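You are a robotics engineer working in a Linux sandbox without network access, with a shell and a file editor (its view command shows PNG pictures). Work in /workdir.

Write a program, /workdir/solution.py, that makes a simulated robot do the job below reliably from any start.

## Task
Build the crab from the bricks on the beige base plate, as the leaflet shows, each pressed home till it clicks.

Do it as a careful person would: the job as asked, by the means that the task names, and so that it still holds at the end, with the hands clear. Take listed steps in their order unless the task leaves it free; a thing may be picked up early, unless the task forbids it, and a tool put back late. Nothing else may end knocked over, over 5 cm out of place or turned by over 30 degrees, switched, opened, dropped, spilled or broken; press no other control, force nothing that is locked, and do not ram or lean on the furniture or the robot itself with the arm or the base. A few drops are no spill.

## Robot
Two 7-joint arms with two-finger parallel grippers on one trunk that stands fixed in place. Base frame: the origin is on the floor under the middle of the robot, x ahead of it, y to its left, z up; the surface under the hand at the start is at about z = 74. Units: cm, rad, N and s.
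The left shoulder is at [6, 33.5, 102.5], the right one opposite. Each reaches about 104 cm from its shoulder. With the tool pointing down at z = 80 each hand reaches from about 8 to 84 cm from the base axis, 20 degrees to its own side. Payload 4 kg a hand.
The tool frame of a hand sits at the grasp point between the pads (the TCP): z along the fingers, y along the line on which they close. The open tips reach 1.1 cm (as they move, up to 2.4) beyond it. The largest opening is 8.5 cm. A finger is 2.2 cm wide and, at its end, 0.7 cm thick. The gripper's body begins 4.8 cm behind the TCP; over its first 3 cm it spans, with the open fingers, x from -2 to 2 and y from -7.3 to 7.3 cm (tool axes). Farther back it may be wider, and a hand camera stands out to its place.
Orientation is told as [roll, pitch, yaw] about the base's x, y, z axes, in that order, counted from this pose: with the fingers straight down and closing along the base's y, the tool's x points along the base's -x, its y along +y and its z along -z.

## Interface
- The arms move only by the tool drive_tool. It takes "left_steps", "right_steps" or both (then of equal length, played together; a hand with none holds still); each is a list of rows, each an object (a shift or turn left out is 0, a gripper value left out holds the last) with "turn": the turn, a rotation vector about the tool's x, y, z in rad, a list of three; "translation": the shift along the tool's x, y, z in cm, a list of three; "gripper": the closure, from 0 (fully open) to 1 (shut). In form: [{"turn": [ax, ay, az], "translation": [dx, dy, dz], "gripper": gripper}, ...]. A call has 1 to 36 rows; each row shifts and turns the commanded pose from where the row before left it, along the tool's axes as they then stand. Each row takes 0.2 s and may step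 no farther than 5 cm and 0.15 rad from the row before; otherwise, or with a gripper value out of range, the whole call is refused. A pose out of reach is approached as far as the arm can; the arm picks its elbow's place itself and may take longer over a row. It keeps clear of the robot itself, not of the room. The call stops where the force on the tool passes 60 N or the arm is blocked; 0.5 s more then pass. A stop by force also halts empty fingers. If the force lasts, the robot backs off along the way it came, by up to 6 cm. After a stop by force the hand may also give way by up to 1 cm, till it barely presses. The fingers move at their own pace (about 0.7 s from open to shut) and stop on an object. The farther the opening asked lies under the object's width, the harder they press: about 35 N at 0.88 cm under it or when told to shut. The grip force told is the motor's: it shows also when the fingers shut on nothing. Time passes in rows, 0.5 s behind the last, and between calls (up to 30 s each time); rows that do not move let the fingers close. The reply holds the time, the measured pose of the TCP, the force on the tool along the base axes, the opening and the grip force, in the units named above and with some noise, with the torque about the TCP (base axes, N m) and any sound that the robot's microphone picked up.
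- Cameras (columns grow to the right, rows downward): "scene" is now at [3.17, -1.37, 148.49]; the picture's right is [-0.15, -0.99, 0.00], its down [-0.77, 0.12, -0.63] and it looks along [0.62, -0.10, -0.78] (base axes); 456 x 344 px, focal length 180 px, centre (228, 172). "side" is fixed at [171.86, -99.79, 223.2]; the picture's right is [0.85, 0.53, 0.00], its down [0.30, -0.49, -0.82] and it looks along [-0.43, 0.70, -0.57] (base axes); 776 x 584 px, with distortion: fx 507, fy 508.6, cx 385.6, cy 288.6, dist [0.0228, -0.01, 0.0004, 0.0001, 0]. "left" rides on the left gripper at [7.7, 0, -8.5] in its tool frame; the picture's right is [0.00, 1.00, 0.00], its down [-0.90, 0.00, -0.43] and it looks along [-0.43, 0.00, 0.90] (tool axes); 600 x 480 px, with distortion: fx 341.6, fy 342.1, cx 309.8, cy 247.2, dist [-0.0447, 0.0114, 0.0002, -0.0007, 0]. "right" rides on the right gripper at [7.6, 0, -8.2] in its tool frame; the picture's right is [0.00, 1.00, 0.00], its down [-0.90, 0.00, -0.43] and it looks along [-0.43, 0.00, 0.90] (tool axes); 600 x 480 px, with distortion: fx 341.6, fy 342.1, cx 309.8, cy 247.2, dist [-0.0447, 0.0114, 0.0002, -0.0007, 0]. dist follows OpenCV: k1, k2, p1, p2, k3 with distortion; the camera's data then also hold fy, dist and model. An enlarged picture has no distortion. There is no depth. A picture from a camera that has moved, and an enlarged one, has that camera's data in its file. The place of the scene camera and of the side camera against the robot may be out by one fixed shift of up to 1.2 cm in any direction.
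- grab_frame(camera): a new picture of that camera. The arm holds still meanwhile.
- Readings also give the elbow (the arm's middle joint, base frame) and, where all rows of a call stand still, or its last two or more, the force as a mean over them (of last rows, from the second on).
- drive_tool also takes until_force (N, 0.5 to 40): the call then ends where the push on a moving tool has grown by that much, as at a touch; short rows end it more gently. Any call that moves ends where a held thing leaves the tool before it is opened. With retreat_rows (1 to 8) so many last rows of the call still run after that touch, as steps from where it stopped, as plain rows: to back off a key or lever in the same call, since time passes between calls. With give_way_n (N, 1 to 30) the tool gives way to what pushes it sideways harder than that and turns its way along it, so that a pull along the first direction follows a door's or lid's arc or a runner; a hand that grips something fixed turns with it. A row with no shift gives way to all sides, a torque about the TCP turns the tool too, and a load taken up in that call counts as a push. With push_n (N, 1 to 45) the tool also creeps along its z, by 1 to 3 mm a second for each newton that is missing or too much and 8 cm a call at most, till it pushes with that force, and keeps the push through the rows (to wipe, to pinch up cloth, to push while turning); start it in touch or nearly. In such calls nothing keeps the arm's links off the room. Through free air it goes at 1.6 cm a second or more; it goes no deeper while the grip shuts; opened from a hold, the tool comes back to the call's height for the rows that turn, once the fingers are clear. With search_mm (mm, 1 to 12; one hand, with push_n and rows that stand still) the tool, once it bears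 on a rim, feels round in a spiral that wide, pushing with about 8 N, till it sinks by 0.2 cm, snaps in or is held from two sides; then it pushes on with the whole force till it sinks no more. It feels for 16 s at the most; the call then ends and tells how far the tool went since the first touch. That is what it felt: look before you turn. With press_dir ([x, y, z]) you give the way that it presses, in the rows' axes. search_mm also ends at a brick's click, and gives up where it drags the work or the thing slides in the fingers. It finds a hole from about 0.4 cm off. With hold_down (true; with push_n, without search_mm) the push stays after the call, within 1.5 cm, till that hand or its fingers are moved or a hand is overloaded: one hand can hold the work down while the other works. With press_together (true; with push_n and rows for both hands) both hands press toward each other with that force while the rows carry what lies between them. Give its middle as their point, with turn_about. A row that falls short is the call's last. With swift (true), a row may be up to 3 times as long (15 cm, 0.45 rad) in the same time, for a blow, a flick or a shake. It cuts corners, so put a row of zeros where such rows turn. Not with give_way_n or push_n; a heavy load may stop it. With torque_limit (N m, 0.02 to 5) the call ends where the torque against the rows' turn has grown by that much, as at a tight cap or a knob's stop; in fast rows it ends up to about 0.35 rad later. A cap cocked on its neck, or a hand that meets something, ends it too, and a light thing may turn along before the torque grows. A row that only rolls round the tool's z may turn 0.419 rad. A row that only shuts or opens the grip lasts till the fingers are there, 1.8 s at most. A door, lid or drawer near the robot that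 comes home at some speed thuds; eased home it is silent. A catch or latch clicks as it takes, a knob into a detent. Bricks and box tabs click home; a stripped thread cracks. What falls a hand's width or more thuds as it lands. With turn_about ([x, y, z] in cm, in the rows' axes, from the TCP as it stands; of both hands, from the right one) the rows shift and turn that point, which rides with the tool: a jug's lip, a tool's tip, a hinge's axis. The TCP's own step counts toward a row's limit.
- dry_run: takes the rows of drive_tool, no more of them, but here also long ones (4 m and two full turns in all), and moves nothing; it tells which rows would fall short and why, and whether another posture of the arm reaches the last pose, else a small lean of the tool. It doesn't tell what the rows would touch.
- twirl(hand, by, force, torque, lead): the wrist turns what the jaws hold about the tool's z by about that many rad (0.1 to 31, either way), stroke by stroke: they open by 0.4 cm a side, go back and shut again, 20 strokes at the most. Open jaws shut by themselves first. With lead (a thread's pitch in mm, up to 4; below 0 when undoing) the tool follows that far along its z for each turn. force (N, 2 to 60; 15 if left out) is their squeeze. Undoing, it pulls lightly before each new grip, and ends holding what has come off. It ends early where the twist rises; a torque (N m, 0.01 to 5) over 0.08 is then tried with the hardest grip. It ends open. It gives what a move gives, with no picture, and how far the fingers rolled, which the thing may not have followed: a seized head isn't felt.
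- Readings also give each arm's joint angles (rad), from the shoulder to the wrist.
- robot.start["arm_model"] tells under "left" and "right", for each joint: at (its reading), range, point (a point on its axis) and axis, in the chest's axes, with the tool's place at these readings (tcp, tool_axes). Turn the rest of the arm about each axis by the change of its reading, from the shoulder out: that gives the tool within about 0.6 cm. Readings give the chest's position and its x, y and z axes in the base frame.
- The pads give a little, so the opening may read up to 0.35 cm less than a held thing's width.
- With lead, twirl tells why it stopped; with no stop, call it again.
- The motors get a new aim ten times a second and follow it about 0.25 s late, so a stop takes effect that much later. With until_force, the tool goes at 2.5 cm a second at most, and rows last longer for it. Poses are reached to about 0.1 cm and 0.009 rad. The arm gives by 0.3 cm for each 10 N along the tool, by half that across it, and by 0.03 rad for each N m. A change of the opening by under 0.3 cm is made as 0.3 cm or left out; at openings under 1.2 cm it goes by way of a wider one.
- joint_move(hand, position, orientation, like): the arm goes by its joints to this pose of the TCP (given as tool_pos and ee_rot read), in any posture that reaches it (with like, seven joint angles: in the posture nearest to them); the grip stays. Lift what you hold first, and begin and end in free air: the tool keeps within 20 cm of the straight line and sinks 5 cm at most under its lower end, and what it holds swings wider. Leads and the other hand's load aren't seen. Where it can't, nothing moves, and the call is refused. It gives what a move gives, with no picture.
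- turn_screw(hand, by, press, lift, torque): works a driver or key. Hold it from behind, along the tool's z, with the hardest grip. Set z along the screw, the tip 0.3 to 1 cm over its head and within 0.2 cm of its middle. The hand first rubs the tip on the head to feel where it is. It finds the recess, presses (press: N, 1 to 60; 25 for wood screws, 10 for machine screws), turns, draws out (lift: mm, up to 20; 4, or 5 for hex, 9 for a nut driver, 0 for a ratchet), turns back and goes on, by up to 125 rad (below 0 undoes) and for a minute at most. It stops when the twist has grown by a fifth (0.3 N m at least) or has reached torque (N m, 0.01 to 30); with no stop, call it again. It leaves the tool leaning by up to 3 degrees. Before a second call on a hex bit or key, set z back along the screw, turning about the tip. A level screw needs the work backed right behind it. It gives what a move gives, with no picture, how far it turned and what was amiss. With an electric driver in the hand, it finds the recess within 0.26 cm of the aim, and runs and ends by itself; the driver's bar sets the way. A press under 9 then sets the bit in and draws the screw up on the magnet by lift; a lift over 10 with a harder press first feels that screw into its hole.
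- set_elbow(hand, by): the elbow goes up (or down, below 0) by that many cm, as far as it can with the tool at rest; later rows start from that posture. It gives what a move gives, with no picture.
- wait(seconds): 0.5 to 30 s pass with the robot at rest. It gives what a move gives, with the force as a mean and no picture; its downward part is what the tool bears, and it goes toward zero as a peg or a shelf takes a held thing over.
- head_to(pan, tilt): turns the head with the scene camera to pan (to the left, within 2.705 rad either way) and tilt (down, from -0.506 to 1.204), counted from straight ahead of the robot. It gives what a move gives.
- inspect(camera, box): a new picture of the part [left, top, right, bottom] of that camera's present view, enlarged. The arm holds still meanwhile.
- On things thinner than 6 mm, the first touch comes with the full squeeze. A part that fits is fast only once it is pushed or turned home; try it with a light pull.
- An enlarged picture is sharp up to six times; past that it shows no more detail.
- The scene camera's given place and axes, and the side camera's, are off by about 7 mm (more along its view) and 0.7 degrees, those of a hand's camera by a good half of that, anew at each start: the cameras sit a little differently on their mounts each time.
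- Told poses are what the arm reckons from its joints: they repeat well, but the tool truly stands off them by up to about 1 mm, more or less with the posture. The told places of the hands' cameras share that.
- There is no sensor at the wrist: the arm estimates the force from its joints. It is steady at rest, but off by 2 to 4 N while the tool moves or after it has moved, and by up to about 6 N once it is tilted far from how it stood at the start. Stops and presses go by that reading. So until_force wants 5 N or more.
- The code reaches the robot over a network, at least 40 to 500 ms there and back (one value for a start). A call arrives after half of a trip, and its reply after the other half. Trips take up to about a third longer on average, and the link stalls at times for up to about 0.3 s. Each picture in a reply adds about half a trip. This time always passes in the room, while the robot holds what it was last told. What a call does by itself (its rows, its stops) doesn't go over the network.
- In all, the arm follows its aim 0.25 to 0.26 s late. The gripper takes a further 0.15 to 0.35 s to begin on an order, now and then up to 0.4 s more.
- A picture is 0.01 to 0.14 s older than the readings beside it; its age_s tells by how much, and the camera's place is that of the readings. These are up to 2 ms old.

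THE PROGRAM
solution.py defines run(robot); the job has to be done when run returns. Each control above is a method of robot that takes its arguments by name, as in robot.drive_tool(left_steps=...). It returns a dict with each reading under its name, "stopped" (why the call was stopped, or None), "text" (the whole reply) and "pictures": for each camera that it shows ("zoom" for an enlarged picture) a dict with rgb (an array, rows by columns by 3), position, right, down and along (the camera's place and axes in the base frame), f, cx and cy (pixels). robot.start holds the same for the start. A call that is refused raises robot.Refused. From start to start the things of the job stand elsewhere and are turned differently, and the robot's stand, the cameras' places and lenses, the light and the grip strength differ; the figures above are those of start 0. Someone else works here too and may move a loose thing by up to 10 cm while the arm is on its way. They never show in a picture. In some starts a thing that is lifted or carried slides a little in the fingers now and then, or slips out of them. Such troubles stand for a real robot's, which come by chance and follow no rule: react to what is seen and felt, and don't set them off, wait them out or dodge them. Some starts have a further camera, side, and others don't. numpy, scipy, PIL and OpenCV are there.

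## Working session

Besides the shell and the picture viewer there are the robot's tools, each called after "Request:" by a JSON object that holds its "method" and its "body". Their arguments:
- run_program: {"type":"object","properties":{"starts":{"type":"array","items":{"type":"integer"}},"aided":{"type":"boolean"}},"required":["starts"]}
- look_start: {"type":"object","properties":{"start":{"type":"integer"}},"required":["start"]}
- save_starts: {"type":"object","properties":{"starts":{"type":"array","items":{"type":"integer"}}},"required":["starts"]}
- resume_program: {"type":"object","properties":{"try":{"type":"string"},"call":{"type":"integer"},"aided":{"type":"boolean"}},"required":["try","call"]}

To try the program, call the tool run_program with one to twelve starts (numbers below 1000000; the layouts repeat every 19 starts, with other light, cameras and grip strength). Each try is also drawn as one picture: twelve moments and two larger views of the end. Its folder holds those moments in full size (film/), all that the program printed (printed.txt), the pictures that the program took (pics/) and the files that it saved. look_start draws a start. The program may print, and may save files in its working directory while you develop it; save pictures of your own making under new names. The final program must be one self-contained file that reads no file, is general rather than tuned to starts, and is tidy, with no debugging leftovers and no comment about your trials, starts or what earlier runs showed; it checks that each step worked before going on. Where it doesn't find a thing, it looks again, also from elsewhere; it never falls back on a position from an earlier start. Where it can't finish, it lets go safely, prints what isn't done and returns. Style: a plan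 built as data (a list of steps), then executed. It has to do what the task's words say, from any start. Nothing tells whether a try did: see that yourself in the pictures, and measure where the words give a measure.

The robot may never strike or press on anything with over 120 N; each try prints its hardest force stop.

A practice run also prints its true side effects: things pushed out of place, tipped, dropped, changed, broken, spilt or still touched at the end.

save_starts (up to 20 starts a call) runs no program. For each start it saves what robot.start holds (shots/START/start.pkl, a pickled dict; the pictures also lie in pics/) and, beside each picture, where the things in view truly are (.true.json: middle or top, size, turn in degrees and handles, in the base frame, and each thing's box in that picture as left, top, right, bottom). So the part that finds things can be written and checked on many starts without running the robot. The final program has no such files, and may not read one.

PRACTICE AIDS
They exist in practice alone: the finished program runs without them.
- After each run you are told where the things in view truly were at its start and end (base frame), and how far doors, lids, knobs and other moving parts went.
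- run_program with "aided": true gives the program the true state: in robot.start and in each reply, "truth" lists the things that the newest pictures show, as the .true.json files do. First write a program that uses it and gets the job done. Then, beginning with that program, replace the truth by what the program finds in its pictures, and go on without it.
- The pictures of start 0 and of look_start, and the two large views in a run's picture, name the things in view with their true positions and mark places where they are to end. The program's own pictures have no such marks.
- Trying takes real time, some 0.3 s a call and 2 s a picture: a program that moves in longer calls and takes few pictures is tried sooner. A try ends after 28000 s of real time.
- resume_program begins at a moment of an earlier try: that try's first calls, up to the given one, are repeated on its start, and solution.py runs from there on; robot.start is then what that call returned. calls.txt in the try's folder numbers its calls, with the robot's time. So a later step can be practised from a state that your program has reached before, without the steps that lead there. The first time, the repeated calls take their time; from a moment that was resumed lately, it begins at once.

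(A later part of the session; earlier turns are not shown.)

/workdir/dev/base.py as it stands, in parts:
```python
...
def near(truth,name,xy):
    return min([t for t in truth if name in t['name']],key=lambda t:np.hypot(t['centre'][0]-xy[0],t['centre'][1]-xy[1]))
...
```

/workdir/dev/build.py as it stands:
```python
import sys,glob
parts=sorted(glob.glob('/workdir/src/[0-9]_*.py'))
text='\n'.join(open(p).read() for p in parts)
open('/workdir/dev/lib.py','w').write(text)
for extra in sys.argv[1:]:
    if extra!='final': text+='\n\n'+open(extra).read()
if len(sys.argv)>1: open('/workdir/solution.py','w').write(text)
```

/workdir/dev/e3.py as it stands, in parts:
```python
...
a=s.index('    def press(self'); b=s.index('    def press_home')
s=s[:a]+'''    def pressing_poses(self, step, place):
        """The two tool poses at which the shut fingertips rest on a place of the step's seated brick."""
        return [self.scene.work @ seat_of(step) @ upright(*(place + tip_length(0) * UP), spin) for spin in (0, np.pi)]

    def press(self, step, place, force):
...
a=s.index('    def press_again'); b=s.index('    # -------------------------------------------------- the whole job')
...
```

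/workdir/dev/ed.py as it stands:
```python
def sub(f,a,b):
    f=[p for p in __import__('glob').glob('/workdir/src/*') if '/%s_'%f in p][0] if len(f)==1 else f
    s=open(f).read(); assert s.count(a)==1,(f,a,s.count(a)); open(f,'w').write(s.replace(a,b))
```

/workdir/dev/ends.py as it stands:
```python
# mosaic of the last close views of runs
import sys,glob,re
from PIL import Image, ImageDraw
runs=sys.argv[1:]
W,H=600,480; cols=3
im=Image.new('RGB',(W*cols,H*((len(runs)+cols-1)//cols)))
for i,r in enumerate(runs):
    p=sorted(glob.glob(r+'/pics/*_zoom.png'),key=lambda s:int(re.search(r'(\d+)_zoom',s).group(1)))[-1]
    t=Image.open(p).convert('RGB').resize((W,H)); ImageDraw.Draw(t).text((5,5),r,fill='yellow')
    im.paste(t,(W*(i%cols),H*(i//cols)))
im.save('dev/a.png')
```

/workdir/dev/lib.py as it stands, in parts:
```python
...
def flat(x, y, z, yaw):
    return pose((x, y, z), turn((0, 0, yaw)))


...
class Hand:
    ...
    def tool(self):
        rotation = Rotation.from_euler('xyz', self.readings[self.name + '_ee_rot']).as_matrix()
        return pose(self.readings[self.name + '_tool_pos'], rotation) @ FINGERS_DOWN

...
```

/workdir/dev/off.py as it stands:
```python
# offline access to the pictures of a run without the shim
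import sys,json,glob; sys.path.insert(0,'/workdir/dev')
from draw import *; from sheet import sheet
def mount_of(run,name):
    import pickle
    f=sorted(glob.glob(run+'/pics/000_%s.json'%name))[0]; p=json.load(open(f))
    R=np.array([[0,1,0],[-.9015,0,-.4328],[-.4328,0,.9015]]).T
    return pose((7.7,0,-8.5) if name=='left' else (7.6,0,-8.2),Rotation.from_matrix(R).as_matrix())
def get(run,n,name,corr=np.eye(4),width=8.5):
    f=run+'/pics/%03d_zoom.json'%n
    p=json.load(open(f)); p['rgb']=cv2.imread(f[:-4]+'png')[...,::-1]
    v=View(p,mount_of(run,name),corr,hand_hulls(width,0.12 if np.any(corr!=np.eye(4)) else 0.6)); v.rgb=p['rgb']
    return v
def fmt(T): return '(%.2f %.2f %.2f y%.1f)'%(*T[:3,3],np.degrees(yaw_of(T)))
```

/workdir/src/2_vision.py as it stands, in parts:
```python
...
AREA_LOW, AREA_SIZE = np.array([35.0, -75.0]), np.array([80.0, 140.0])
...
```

```bash
cd /workdir && python - <<'E'
import sys; sys.path.insert(0,'dev')
from ed import sub
sub('2','''        near, twist, anywhere = flat(*view.tool[:2, 3], z, -np.pi / 2), np.pi / 2, True
    area = (AREA_LOW, AREA_SIZE, 0.3) if anywhere else (near[:2, 3] - 27, (54, 54), 0.25)
''','''        near, twist, anywhere = flat(0, 0, z, -np.pi / 2), np.pi / 2, True
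    middle = (view.tool if anywhere else near)[:2, 3]
    area = (AREA_LOW, AREA_SIZE, 0.3) if anywhere else (middle - 27, (54, 54), 0.25)
''')
sub('2','''[flat(*near[:2, 3], z, yaw) for yaw in yaws])
    if not guesses:''','''[flat(*middle, z, yaw) for yaw in yaws])
    if not guesses:''')
E
python dev/build.py >/dev/null; python dev/t57.py | grep -c "'lost'"; cp -r src dev/src_049; rm -rf runs/043*/pics; python dev/build.py dev/shim.py
```

```text
2
```

Request:
{"method": "run_program", "body": {"starts": [318,143,144,145,146,147], "aided": true}}

```text
start 318: the program ran to its end; ended at 1483 s after 798 calls; force stops 0; side effects: none; picture: runs/049_start318/film.png
truly, at the start (base frame, cm): beige base plate middle [70.7, -11.9, 74.5], turned -101.0 degrees; white two-by-four brick middle [71.2, 25.6, 75.2], turned 101.0 degrees; white two-by-four brick middle [71.5, 9.2, 75.2], turned -115.0 degrees; red two-by-three sloped brick middle [54.0, -41.1, 75.2], turned -71.0 degrees; red two-by-three sloped brick middle [80.0, 19.2, 75.2], turned -106.0 degrees; red two-by-three sloped brick middle [83.5, -27.7, 75.2], turned 106.0 degrees; red two-by-three sloped brick middle [61.5, -43.6, 75.2], turned -100.0 degrees; orange two-by-four brick middle [79.7, 7.2, 75.2], turned -77.0 degrees; orange two-by-four brick middle [59.2, 6.4, 75.2], turned 95.0 degrees; orange two-by-two sloped brick middle [59.0, -26.7, 75.2], turned 117.0 degrees; orange two-by-two sloped brick middle [74.2, 17.6, 75.2], turned -94.0 degrees; red two-by-six brick middle [71.0, -31.4, 75.2], turned -81.0 degrees; red two-by-six brick middle [64.5, -34.4, 75.2], turned -93.0 degrees; red two-by-six brick middle [65.0, 10.8, 75.2], turned -96.0 degrees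; red two-by-four brick middle [88.8, 17.9, 75.2], turned 93.0 degrees; red two-by-four sloped brick middle [62.5, 25.5, 75.2], turned -8.0 degrees
truly, at the end (base frame, cm): beige base plate middle [61.0, -11.0, 74.5], turned -99.0 degrees; white two-by-four brick middle [61.0, -11.0, 75.8], turned -99.0 degrees; white two-by-four brick middle [67.3, -12.0, 75.8], turned 81.0 degrees; red two-by-three sloped brick middle [68.2, -6.5, 75.8], turned 81.0 degrees; red two-by-three sloped brick middle [66.5, -17.5, 75.8], turned -99.0 degrees; red two-by-three sloped brick middle [60.1, -16.6, 75.8], turned -99.0 degrees; red two-by-three sloped brick middle [61.9, -5.5, 75.8], turned 81.0 degrees; orange two-by-four brick middle [55.5, -15.0, 75.8], turned -9.0 degrees; orange two-by-four brick middle [57.0, -5.6, 75.8], turned 171.0 degrees; orange two-by-two sloped brick middle [55.4, -5.3, 77.7], turned 171.0 degrees; orange two-by-two sloped brick middle [53.9, -14.8, 77.7], turned 171.0 degrees; red two-by-six brick middle [64.2, -11.5, 77.7], turned -9.0 degrees; red two-by-six brick middle [64.7, -8.4, 77.7], turned -9.0 degrees; red two-by-six brick middle [63.7, -14.7, 77.7], turned -9.0 degrees; red two-by-four brick middle [65.7, -11.8, 79.6], turned -9.0 degrees; red two-by-four sloped brick middle [65.2, -14.9, 79.7], turned -99.0 degrees
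trying again, as the fingers missed the orange 2x2 sloped brick
trying again, as the orange 2x2 sloped brick is not where it was seen

start 143: the program ran to its end; ended at 1455 s after 783 calls; force stops 0; side effects: none; picture: runs/049_start143/film.png
truly, at the start (base frame, cm): beige base plate middle [70.2, -12.4, 74.5], turned -54.0 degrees; white two-by-four brick middle [84.7, 17.4, 75.2], turned 60.0 degrees; white two-by-four brick middle [64.5, 7.2, 75.2], turned -80.0 degrees; red two-by-three sloped brick middle [56.1, -50.6, 75.2], turned -107.0 degrees; red two-by-three sloped brick middle [71.7, 12.3, 75.2], turned -85.0 degrees; red two-by-three sloped brick middle [81.2, -32.5, 75.2], turned 112.0 degrees; red two-by-three sloped brick middle [66.0, -42.9, 75.2], turned -99.0 degrees; orange two-by-four brick middle [79.5, 7.0, 75.2], turned -74.0 degrees; orange two-by-four brick middle [59.0, 12.0, 75.2], turned 94.0 degrees; orange two-by-two sloped brick middle [54.5, -19.5, 75.2], turned 102.0 degrees; orange two-by-two sloped brick middle [75.1, 18.9, 75.2], turned -71.0 degrees; red two-by-six brick middle [70.3, -33.2, 75.2], turned -84.0 degrees; red two-by-six brick middle [64.7, -32.6, 75.2], turned -86.0 degrees; red two-by-six brick middle [52.1, 7.3, 75.2], turned -81.0 degrees; red two-by-four brick middle [87.6, 27.2, 75.2], turned 70.0 degrees; red two-by-four sloped brick middle [65.5, 15.3, 75.2], turned -2.0 degrees
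truly, at the end (base frame, cm): beige base plate middle [58.8, -10.3, 74.5], turned -47.0 degrees; white two-by-four brick middle [58.8, -10.3, 75.8], turned -47.0 degrees; white two-by-four brick middle [63.5, -6.0, 75.8], turned -47.0 degrees; red two-by-three sloped brick middle [55.0, -6.2, 75.8], turned 133.0 degrees; red two-by-three sloped brick middle [67.3, -10.1, 75.8], turned -47.0 degrees; red two-by-three sloped brick middle [62.6, -14.5, 75.8], turned -47.0 degrees; red two-by-three sloped brick middle [59.7, -1.9, 75.8], turned 133.0 degrees; orange two-by-four brick middle [58.5, -17.1, 75.8], turned -137.0 degrees; orange two-by-four brick middle [52.0, -10.1, 75.8], turned 43.0 degrees; orange two-by-two sloped brick middle [50.8, -11.1, 77.7], turned -138.0 degrees; orange two-by-two sloped brick middle [57.3, -18.2, 77.7], turned -138.0 degrees; red two-by-six brick middle [63.3, -10.5, 77.7], turned -137.0 degrees; red two-by-six brick middle [59.0, -5.8, 77.7], turned -137.0 degrees; red two-by-six brick middle [61.2, -8.2, 77.7], turned -137.0 degrees; red two-by-four brick middle [62.3, -7.1, 79.7], turned 43.0 degrees; red two-by-four sloped brick middle [64.5, -9.4, 79.7], turned -47.0 degrees
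trying again, as the fingers missed the red 2x3 sloped brick
trying again, as the red 2x3 sloped brick is not where it was seen

start 144: the program ran to its end; ended at 1472 s after 794 calls; force stops 0; side effects: none; picture: runs/049_start144/film.png
truly, at the start (base frame, cm): beige base plate middle [73.7, -9.5, 74.5], turned -93.0 degrees; white two-by-four brick middle [71.2, 28.6, 75.2], turned 95.0 degrees; white two-by-four brick middle [71.9, 12.0, 75.2], turned -105.0 degrees; red two-by-three sloped brick middle [58.7, -50.9, 75.2], turned -114.0 degrees; red two-by-three sloped brick middle [79.0, 14.8, 75.2], turned -78.0 degrees; red two-by-three sloped brick middle [79.6, -28.0, 75.2], turned 111.0 degrees; red two-by-three sloped brick middle [64.8, -46.2, 75.2], turned -93.0 degrees; orange two-by-four brick middle [82.4, 6.6, 75.2], turned -54.0 degrees; orange two-by-four brick middle [52.7, -1.3, 75.2], turned 106.0 degrees; orange two-by-two sloped brick middle [59.2, -27.8, 75.2], turned 97.0 degrees; orange two-by-two sloped brick middle [73.1, 20.7, 75.2], turned -77.0 degrees; red two-by-six brick middle [71.3, -28.7, 75.2], turned -103.0 degrees; red two-by-six brick middle [65.0, -33.3, 75.2], turned -90.0 degrees; red two-by-six brick middle [64.7, 11.2, 75.2], turned -98.0 degrees; red two-by-four brick middle [85.5, 19.9, 75.2], turned 75.0 degrees; red two-by-four sloped brick middle [65.0, 24.3, 75.2], turned 15.0 degrees
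truly, at the end (base frame, cm): beige base plate middle [61.2, -10.1, 74.5], turned -104.0 degrees; white two-by-four brick middle [61.2, -10.1, 75.8], turned 76.0 degrees; white two-by-four brick middle [67.5, -11.6, 75.8], turned -103.0 degrees; red two-by-three sloped brick middle [62.5, -4.7, 75.8], turned 76.0 degrees; red two-by-three sloped brick middle [66.1, -17.0, 75.8], turned -103.0 degrees; red two-by-three sloped brick middle [59.9, -15.6, 75.8], turned -103.0 degrees; red two-by-three sloped brick middle [68.8, -6.2, 75.8], turned 76.0 degrees; orange two-by-four brick middle [55.4, -13.7, 75.8], turned -13.0 degrees; orange two-by-four brick middle [57.7, -4.3, 75.8], turned 167.0 degrees; orange two-by-two sloped brick middle [56.1, -4.0, 77.7], turned 167.0 degrees; orange two-by-two sloped brick middle [53.9, -13.3, 77.7], turned 166.0 degrees; red two-by-six brick middle [64.3, -10.9, 77.7], turned -14.0 degrees; red two-by-six brick middle [65.1, -7.7, 77.7], turned -14.0 degrees; red two-by-six brick middle [63.6, -14.0, 77.7], turned -14.0 degrees; red two-by-four brick middle [65.9, -11.2, 79.6], turned -14.0 degrees; red two-by-four sloped brick middle [65.1, -14.3, 79.6], turned -104.0 degrees
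trying again, as the white 2x2 brick slipped out of the fingers
trying again, as the white 2x2 brick slipped out of the fingers

start 145: the program ran to its end; ended at 1773 s after 777 calls; force stops 0; side effects: none; picture: runs/049_start145/film.png
truly, at the start (base frame, cm): beige base plate middle [69.8, -8.3, 74.5], turned -105.0 degrees; white two-by-four brick middle [71.2, 25.7, 75.2], turned 83.0 degrees; white two-by-four brick middle [71.8, 10.2, 75.2], turned -92.0 degrees; red two-by-three sloped brick middle [54.8, -51.1, 75.2], turned -123.0 degrees; red two-by-three sloped brick middle [79.3, 19.7, 75.2], turned -97.0 degrees; red two-by-three sloped brick middle [78.9, -29.5, 75.2], turned 87.0 degrees; red two-by-three sloped brick middle [63.7, -48.4, 75.2], turned -105.0 degrees; orange two-by-four brick middle [81.3, 9.3, 75.2], turned -66.0 degrees; orange two-by-four brick middle [56.4, 8.8, 75.2], turned 95.0 degrees; orange two-by-two sloped brick middle [57.6, -24.3, 75.2], turned 98.0 degrees; orange two-by-two sloped brick middle [70.6, 16.8, 75.2], turned -86.0 degrees; red two-by-six brick middle [70.9, -33.8, 75.2], turned -96.0 degrees; red two-by-six brick middle [64.5, -34.1, 75.2], turned -86.0 degrees; red two-by-six brick middle [65.0, 16.5, 75.2], turned -99.0 degrees; red two-by-four brick middle [82.6, 28.6, 75.2], turned 76.0 degrees; red two-by-four sloped brick middle [63.0, 30.8, 75.2], turned 4.0 degrees
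truly, at the end (base frame, cm): beige base plate middle [58.7, -10.2, 74.5], turned -104.0 degrees; white two-by-four brick middle [64.9, -11.8, 75.8], turned -104.0 degrees; white two-by-four brick middle [58.7, -10.2, 75.8], turned -104.0 degrees; red two-by-three sloped brick middle [60.1, -4.7, 75.8], turned 76.0 degrees; red two-by-three sloped brick middle [57.3, -15.6, 75.8], turned -104.0 degrees; red two-by-three sloped brick middle [63.5, -17.2, 75.8], turned -104.0 degrees; red two-by-three sloped brick middle [66.3, -6.3, 75.8], turned 76.0 degrees; orange two-by-four brick middle [52.9, -13.6, 75.8], turned 166.0 degrees; orange two-by-four brick middle [55.3, -4.3, 75.8], turned 166.0 degrees; orange two-by-two sloped brick middle [53.7, -3.9, 77.7], turned 166.0 degrees; orange two-by-two sloped brick middle [51.3, -13.2, 77.7], turned 165.0 degrees; red two-by-six brick middle [62.6, -7.9, 77.7], turned -14.0 degrees; red two-by-six brick middle [61.8, -11.0, 77.7], turned -14.0 degrees; red two-by-six brick middle [61.0, -14.1, 77.7], turned 166.0 degrees; red two-by-four brick middle [63.4, -11.4, 79.7], turned -14.0 degrees; red two-by-four sloped brick middle [62.6, -14.5, 79.7], turned -104.0 degrees
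trying again, as the red 2x6 brick slipped out of the fingers

start 146: the program ran to its end; ended at 1421 s after 777 calls; force stops 0; side effects: none; picture: runs/049_start146/film.png
truly, at the start (base frame, cm): beige base plate middle [68.7, -10.2, 74.5], turned -101.0 degrees; white two-by-four brick middle [71.1, 26.0, 75.2], turned 65.0 degrees; white two-by-four brick middle [71.7, 11.1, 75.2], turned -91.0 degrees; red two-by-three sloped brick middle [53.5, -43.0, 75.2], turned -77.0 degrees; red two-by-three sloped brick middle [78.2, 13.8, 75.2], turned -82.0 degrees; red two-by-three sloped brick middle [66.6, -30.1, 75.2], turned 79.0 degrees; red two-by-three sloped brick middle [64.5, -39.9, 75.2], turned -100.0 degrees; orange two-by-four brick middle [78.1, 6.1, 75.2], turned -104.0 degrees; orange two-by-four brick middle [54.0, 6.2, 75.2], turned 111.0 degrees; orange two-by-two sloped brick middle [60.7, -27.9, 75.2], turned 76.0 degrees; orange two-by-two sloped brick middle [61.2, 6.8, 75.2], turned -96.0 degrees; red two-by-six brick middle [72.2, -31.4, 75.2], turned -94.0 degrees; red two-by-six brick middle [54.7, -21.0, 75.2], turned -99.0 degrees; red two-by-six brick middle [66.3, 15.9, 75.2], turned -86.0 degrees; red two-by-four brick middle [86.4, 23.5, 75.2], turned 94.0 degrees; red two-by-four sloped brick middle [63.5, 25.7, 75.2], turned 3.0 degrees
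truly, at the end (base frame, cm): beige base plate middle [59.7, -13.5, 74.5], turned -103.0 degrees; white two-by-four brick middle [66.0, -15.0, 75.8], turned 76.0 degrees; white two-by-four brick middle [59.7, -13.5, 75.8], turned 77.0 degrees; red two-by-three sloped brick middle [64.6, -20.5, 75.8], turned -103.0 degrees; red two-by-three sloped brick middle [58.4, -19.0, 75.8], turned -103.0 degrees; red two-by-three sloped brick middle [67.3, -9.6, 75.8], turned 77.0 degrees; red two-by-three sloped brick middle [61.0, -8.1, 75.8], turned 76.0 degrees; orange two-by-four brick middle [53.9, -17.1, 75.8], turned 167.0 degrees; orange two-by-four brick middle [56.2, -7.8, 75.8], turned 167.0 degrees; orange two-by-two sloped brick middle [52.4, -16.7, 77.7], turned 167.0 degrees; orange two-by-two sloped brick middle [54.6, -7.4, 77.7], turned 167.0 degrees; red two-by-six brick middle [62.8, -14.3, 77.7], turned -13.0 degrees; red two-by-six brick middle [63.6, -11.2, 77.7], turned -13.0 degrees; red two-by-six brick middle [62.1, -17.4, 77.7], turned -13.0 degrees; red two-by-four brick middle [64.4, -14.7, 79.6], turned -14.0 degrees; red two-by-four sloped brick middle [63.6, -17.8, 79.6], turned -104.0 degrees
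trying again, as the red 2x4 brick slipped out of the fingers

start 147: the program ran to its end; ended at 1718 s after 818 calls; force stops 0; side effects: none; picture: runs/049_start147/film.png
truly, at the start (base frame, cm): beige base plate middle [70.7, -11.9, 74.5], turned -101.0 degrees; white two-by-four brick middle [71.2, 25.6, 75.2], turned 101.0 degrees; white two-by-four brick middle [71.5, 9.2, 75.2], turned -115.0 degrees; red two-by-three sloped brick middle [54.0, -41.1, 75.2], turned -71.0 degrees; red two-by-three sloped brick middle [80.0, 19.2, 75.2], turned -106.0 degrees; red two-by-three sloped brick middle [83.5, -27.7, 75.2], turned 106.0 degrees; red two-by-three sloped brick middle [61.5, -43.6, 75.2], turned -100.0 degrees; orange two-by-four brick middle [79.7, 7.2, 75.2], turned -77.0 degrees; orange two-by-four brick middle [59.2, 6.4, 75.2], turned 95.0 degrees; orange two-by-two sloped brick middle [59.0, -26.7, 75.2], turned 117.0 degrees; orange two-by-two sloped brick middle [74.2, 17.6, 75.2], turned -94.0 degrees; red two-by-six brick middle [71.0, -31.4, 75.2], turned -81.0 degrees; red two-by-six brick middle [64.5, -34.4, 75.2], turned -93.0 degrees; red two-by-six brick middle [65.0, 10.8, 75.2], turned -96.0 degrees; red two-by-four brick middle [88.8, 17.9, 75.2], turned 93.0 degrees; red two-by-four sloped brick middle [62.5, 25.5, 75.2], turned -8.0 degrees
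truly, at the end (base frame, cm): beige base plate middle [58.9, -10.9, 74.5], turned -106.0 degrees; white two-by-four brick middle [58.9, -10.9, 75.8], turned -106.0 degrees; white two-by-four brick middle [65.0, -12.6, 75.8], turned -106.0 degrees; red two-by-three sloped brick middle [66.5, -7.2, 75.8], turned 74.0 degrees; red two-by-three sloped brick middle [63.5, -18.0, 75.8], turned -106.0 degrees; red two-by-three sloped brick middle [57.3, -16.3, 75.8], turned -106.0 degrees; red two-by-three sloped brick middle [60.4, -5.5, 75.8], turned 74.0 degrees; orange two-by-four brick middle [52.9, -14.2, 75.8], turned -16.0 degrees; orange two-by-four brick middle [55.5, -5.0, 75.8], turned 164.0 degrees; orange two-by-two sloped brick middle [54.0, -4.6, 77.7], turned 164.0 degrees; orange two-by-two sloped brick middle [51.4, -13.8, 77.7], turned 164.0 degrees; red two-by-six brick middle [61.9, -11.8, 77.7], turned -16.0 degrees; red two-by-six brick middle [62.8, -8.7, 77.7], turned -16.0 degrees; red two-by-six brick middle [61.1, -14.8, 77.7], turned -16.0 degrees; red two-by-four brick middle [63.5, -12.2, 79.7], turned -16.0 degrees; red two-by-four sloped brick middle [62.6, -15.3, 79.7], turned -106.0 degrees
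trying again, as the white 2x4 brick did not go home
trying again, as the black round brick slipped out of the fingers
```

```bash
cd /workdir; for r in runs/049_*; do echo "$r clicks $(grep -c 'click' $r/log.txt) pops $(grep -c 'pop' $r/log.txt) table $(grep calibration $r/log.txt | awk '{print $NF}' | cut -c1-5 | uniq | tr '\n' ' ') $(grep -c Traceback $r/log.txt)"; done; grep -A14 "> drag_plate" runs/049_start318/log.txt | grep "drag_plate\|saw" | cut -c1-100; python dev/ends.py runs/049_* runs/048_start319 runs/048_start32*; python - <<'E'
from PIL import Image
im=Image.open('/workdir/dev/a.png'); im.resize((im.width*5//9,im.height*5//9)).save('/workdir/dev/a.png')
E
```

```text
runs/049_start143 clicks 20 pops 0 table 74.08 74.06  0
runs/049_start144 clicks 20 pops 0 table 74.07 74.06  0
runs/049_start145 clicks 20 pops 0 table 73.96 74.05  0
runs/049_start146 clicks 20 pops 0 table 74.06 74.07  0
runs/049_start147 clicks 21 pops 1 table 74.08  0
runs/049_start318 clicks 20 pops 0 table 74.04 74.03  0
> drag_plate (60.79 -11.84 74.05 y-100.9 t0.3) #46 436s
  saw #49 1 of 20 plate (70.65 -11.87 74.00 y-100.5 t0.1)
  saw #55 2 of 20 plate (60.89 -11.77 74.05 y-99.9 t0.1)
```

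View /workdir/dev/a.png

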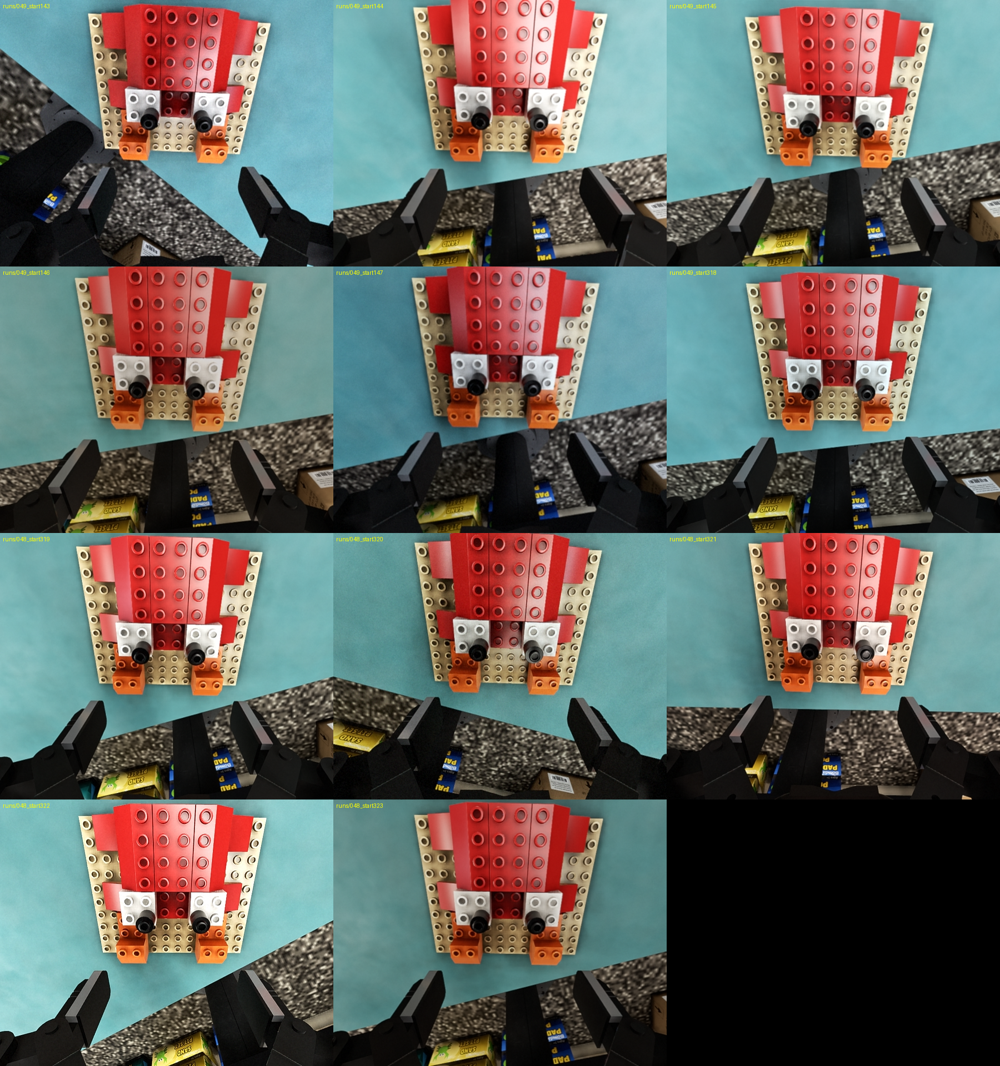

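```bash
cd /workdir && python dev/build.py final && awk 'length>120' solution.py | head; python -m py_compile solution.py && wc -l solution.py && grep -n "print(" solution.py | head -50
```

```text
1928 solution.py
896:def footprint(thing, margin=0.0):
964:                if all(gap(footprint(brick) + UP, new) > 0 for new in found) and not is_gone(view, brick)]
994:            taken |= filled(map_cells(footprint(thing)), taken.shape)
1390:                             if min(gap(footprint(brick) + 0.5 * UP, plate) for plate in sweep) < 0.8]:
1398:        if self.plate_slack(work) > 1.5 and look_up(room, footprint(Thing(PLATE, work), -1)).min() > 0:
1404:                nearness = [max(0, 3 - gap(footprint(brick) + 0.5 * UP, plate))
1491:        if all(gap(footprint(brick, -0.5) + UP, thing) > 0 for thing in seen) and not is_miscoloured(view, brick):
1564:        needed = np.vstack([footprint(*alone(held.kind))] + [points[points[:, 2] < 2.4] for points in fingers])
1896:                print('trying again, as', setback)
1923:            print('giving up, as', reason)
1926:            print('not done: the %s of step %d' % (step.kind.name, step.number))
1928:        print('not done: %d of the bricks in place did not click home' % job.loose_bricks())
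```

```bash
cd /workdir; ls runs | tail -30
```

```text
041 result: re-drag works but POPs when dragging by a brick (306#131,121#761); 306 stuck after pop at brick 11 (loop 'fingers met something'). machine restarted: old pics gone
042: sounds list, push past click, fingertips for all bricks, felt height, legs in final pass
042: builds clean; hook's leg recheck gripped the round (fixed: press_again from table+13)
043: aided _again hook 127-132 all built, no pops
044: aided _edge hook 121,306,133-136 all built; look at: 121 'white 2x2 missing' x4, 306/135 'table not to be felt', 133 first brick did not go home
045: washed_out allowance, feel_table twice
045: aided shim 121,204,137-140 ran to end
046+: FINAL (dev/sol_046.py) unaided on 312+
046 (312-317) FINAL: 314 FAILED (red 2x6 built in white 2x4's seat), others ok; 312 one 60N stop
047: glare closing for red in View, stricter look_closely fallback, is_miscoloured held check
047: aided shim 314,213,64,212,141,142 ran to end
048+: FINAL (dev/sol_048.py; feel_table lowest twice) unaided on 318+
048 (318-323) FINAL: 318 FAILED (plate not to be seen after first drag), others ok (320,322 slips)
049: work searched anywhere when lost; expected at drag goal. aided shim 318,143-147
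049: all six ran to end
045_start121
045_start137
045_start138
045_start139
045_start140
045_start204
046_start312
046_start313
046_start314
046_start315
046_start316
046_start317
047_start141
047_start142
047_start212
047_start213
047_start314
047_start64
048_start318
048_start319
048_start320
048_start321
048_start322
048_start323
049_start143
049_start144
049_start145
049_start146
049_start147
049_start318
```

```bash
cd /workdir && cp solution.py dev/sol_050.py && tail -60 solution.py
```

```text
        heard = len(self.builder.sounds)
        self.seat(step)
        self.press_home(step, heard)
        self.scene.built.append(step)

    def loose_bricks(self):
        """How many of the built bricks are not home, to judge by what was heard."""
        sounds = [sound for hand in self.hands for sound in hand.sounds]
        return len(self.scene.built) - sounds.count('click') + sounds.count('pop')

    def press_again(self, step, place):
        """Presses a built brick once more, and with it those that it stands on."""
        hand, height = self.builder, self.builder.table + 13
        self.look_at_work()
        tool = min(self.pressing_poses(step, place), key=lambda tool: abs(hand.winding(tool) - np.pi))
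        self.look_from(hand, at_height(tool, height))
        self.press(step, place, 45)
        hand.move(at_height(hand.aim, height))

    # -------------------------------------------------- the whole job

    def persist(self, action, *arguments):
        """Does something, starting over after each setback."""
        for self.setbacks in range(ATTEMPTS):
            try:
                return action(*arguments)
            except Setback as setback:
                print('trying again, as', setback)
        raise Stuck('the same step failed %d times' % ATTEMPTS)

    def carry_out(self, plan):
        self.persist(self.get_ready)
        for step in plan:
            self.persist(self.build, step)
        self.persist(self.look_at_work)
        for step in reversed(plan):
            place = open_press_place(step, plan)
            if self.loose_bricks() > 0 and place is not None:
                self.persist(self.press_again, step, place)

    def wind_up(self):
        """Puts down what is held and takes both hands clear."""
        if self.holder:
            self.put_down()
        for hand in self.hands:
            self.park(hand)


def run(robot):
    job = Job(robot)
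    for stage in (lambda: job.carry_out(PLAN), lambda: job.persist(job.wind_up)):
        try:
            stage()
        except (Stuck, robot.Refused) as reason:
            print('giving up, as', reason)
    for step in PLAN:
        if step not in job.scene.built:
            print('not done: the %s of step %d' % (step.kind.name, step.number))
    if job.loose_bricks() > 0:
        print('not done: %d of the bricks in place did not click home' % job.loose_bricks())
```

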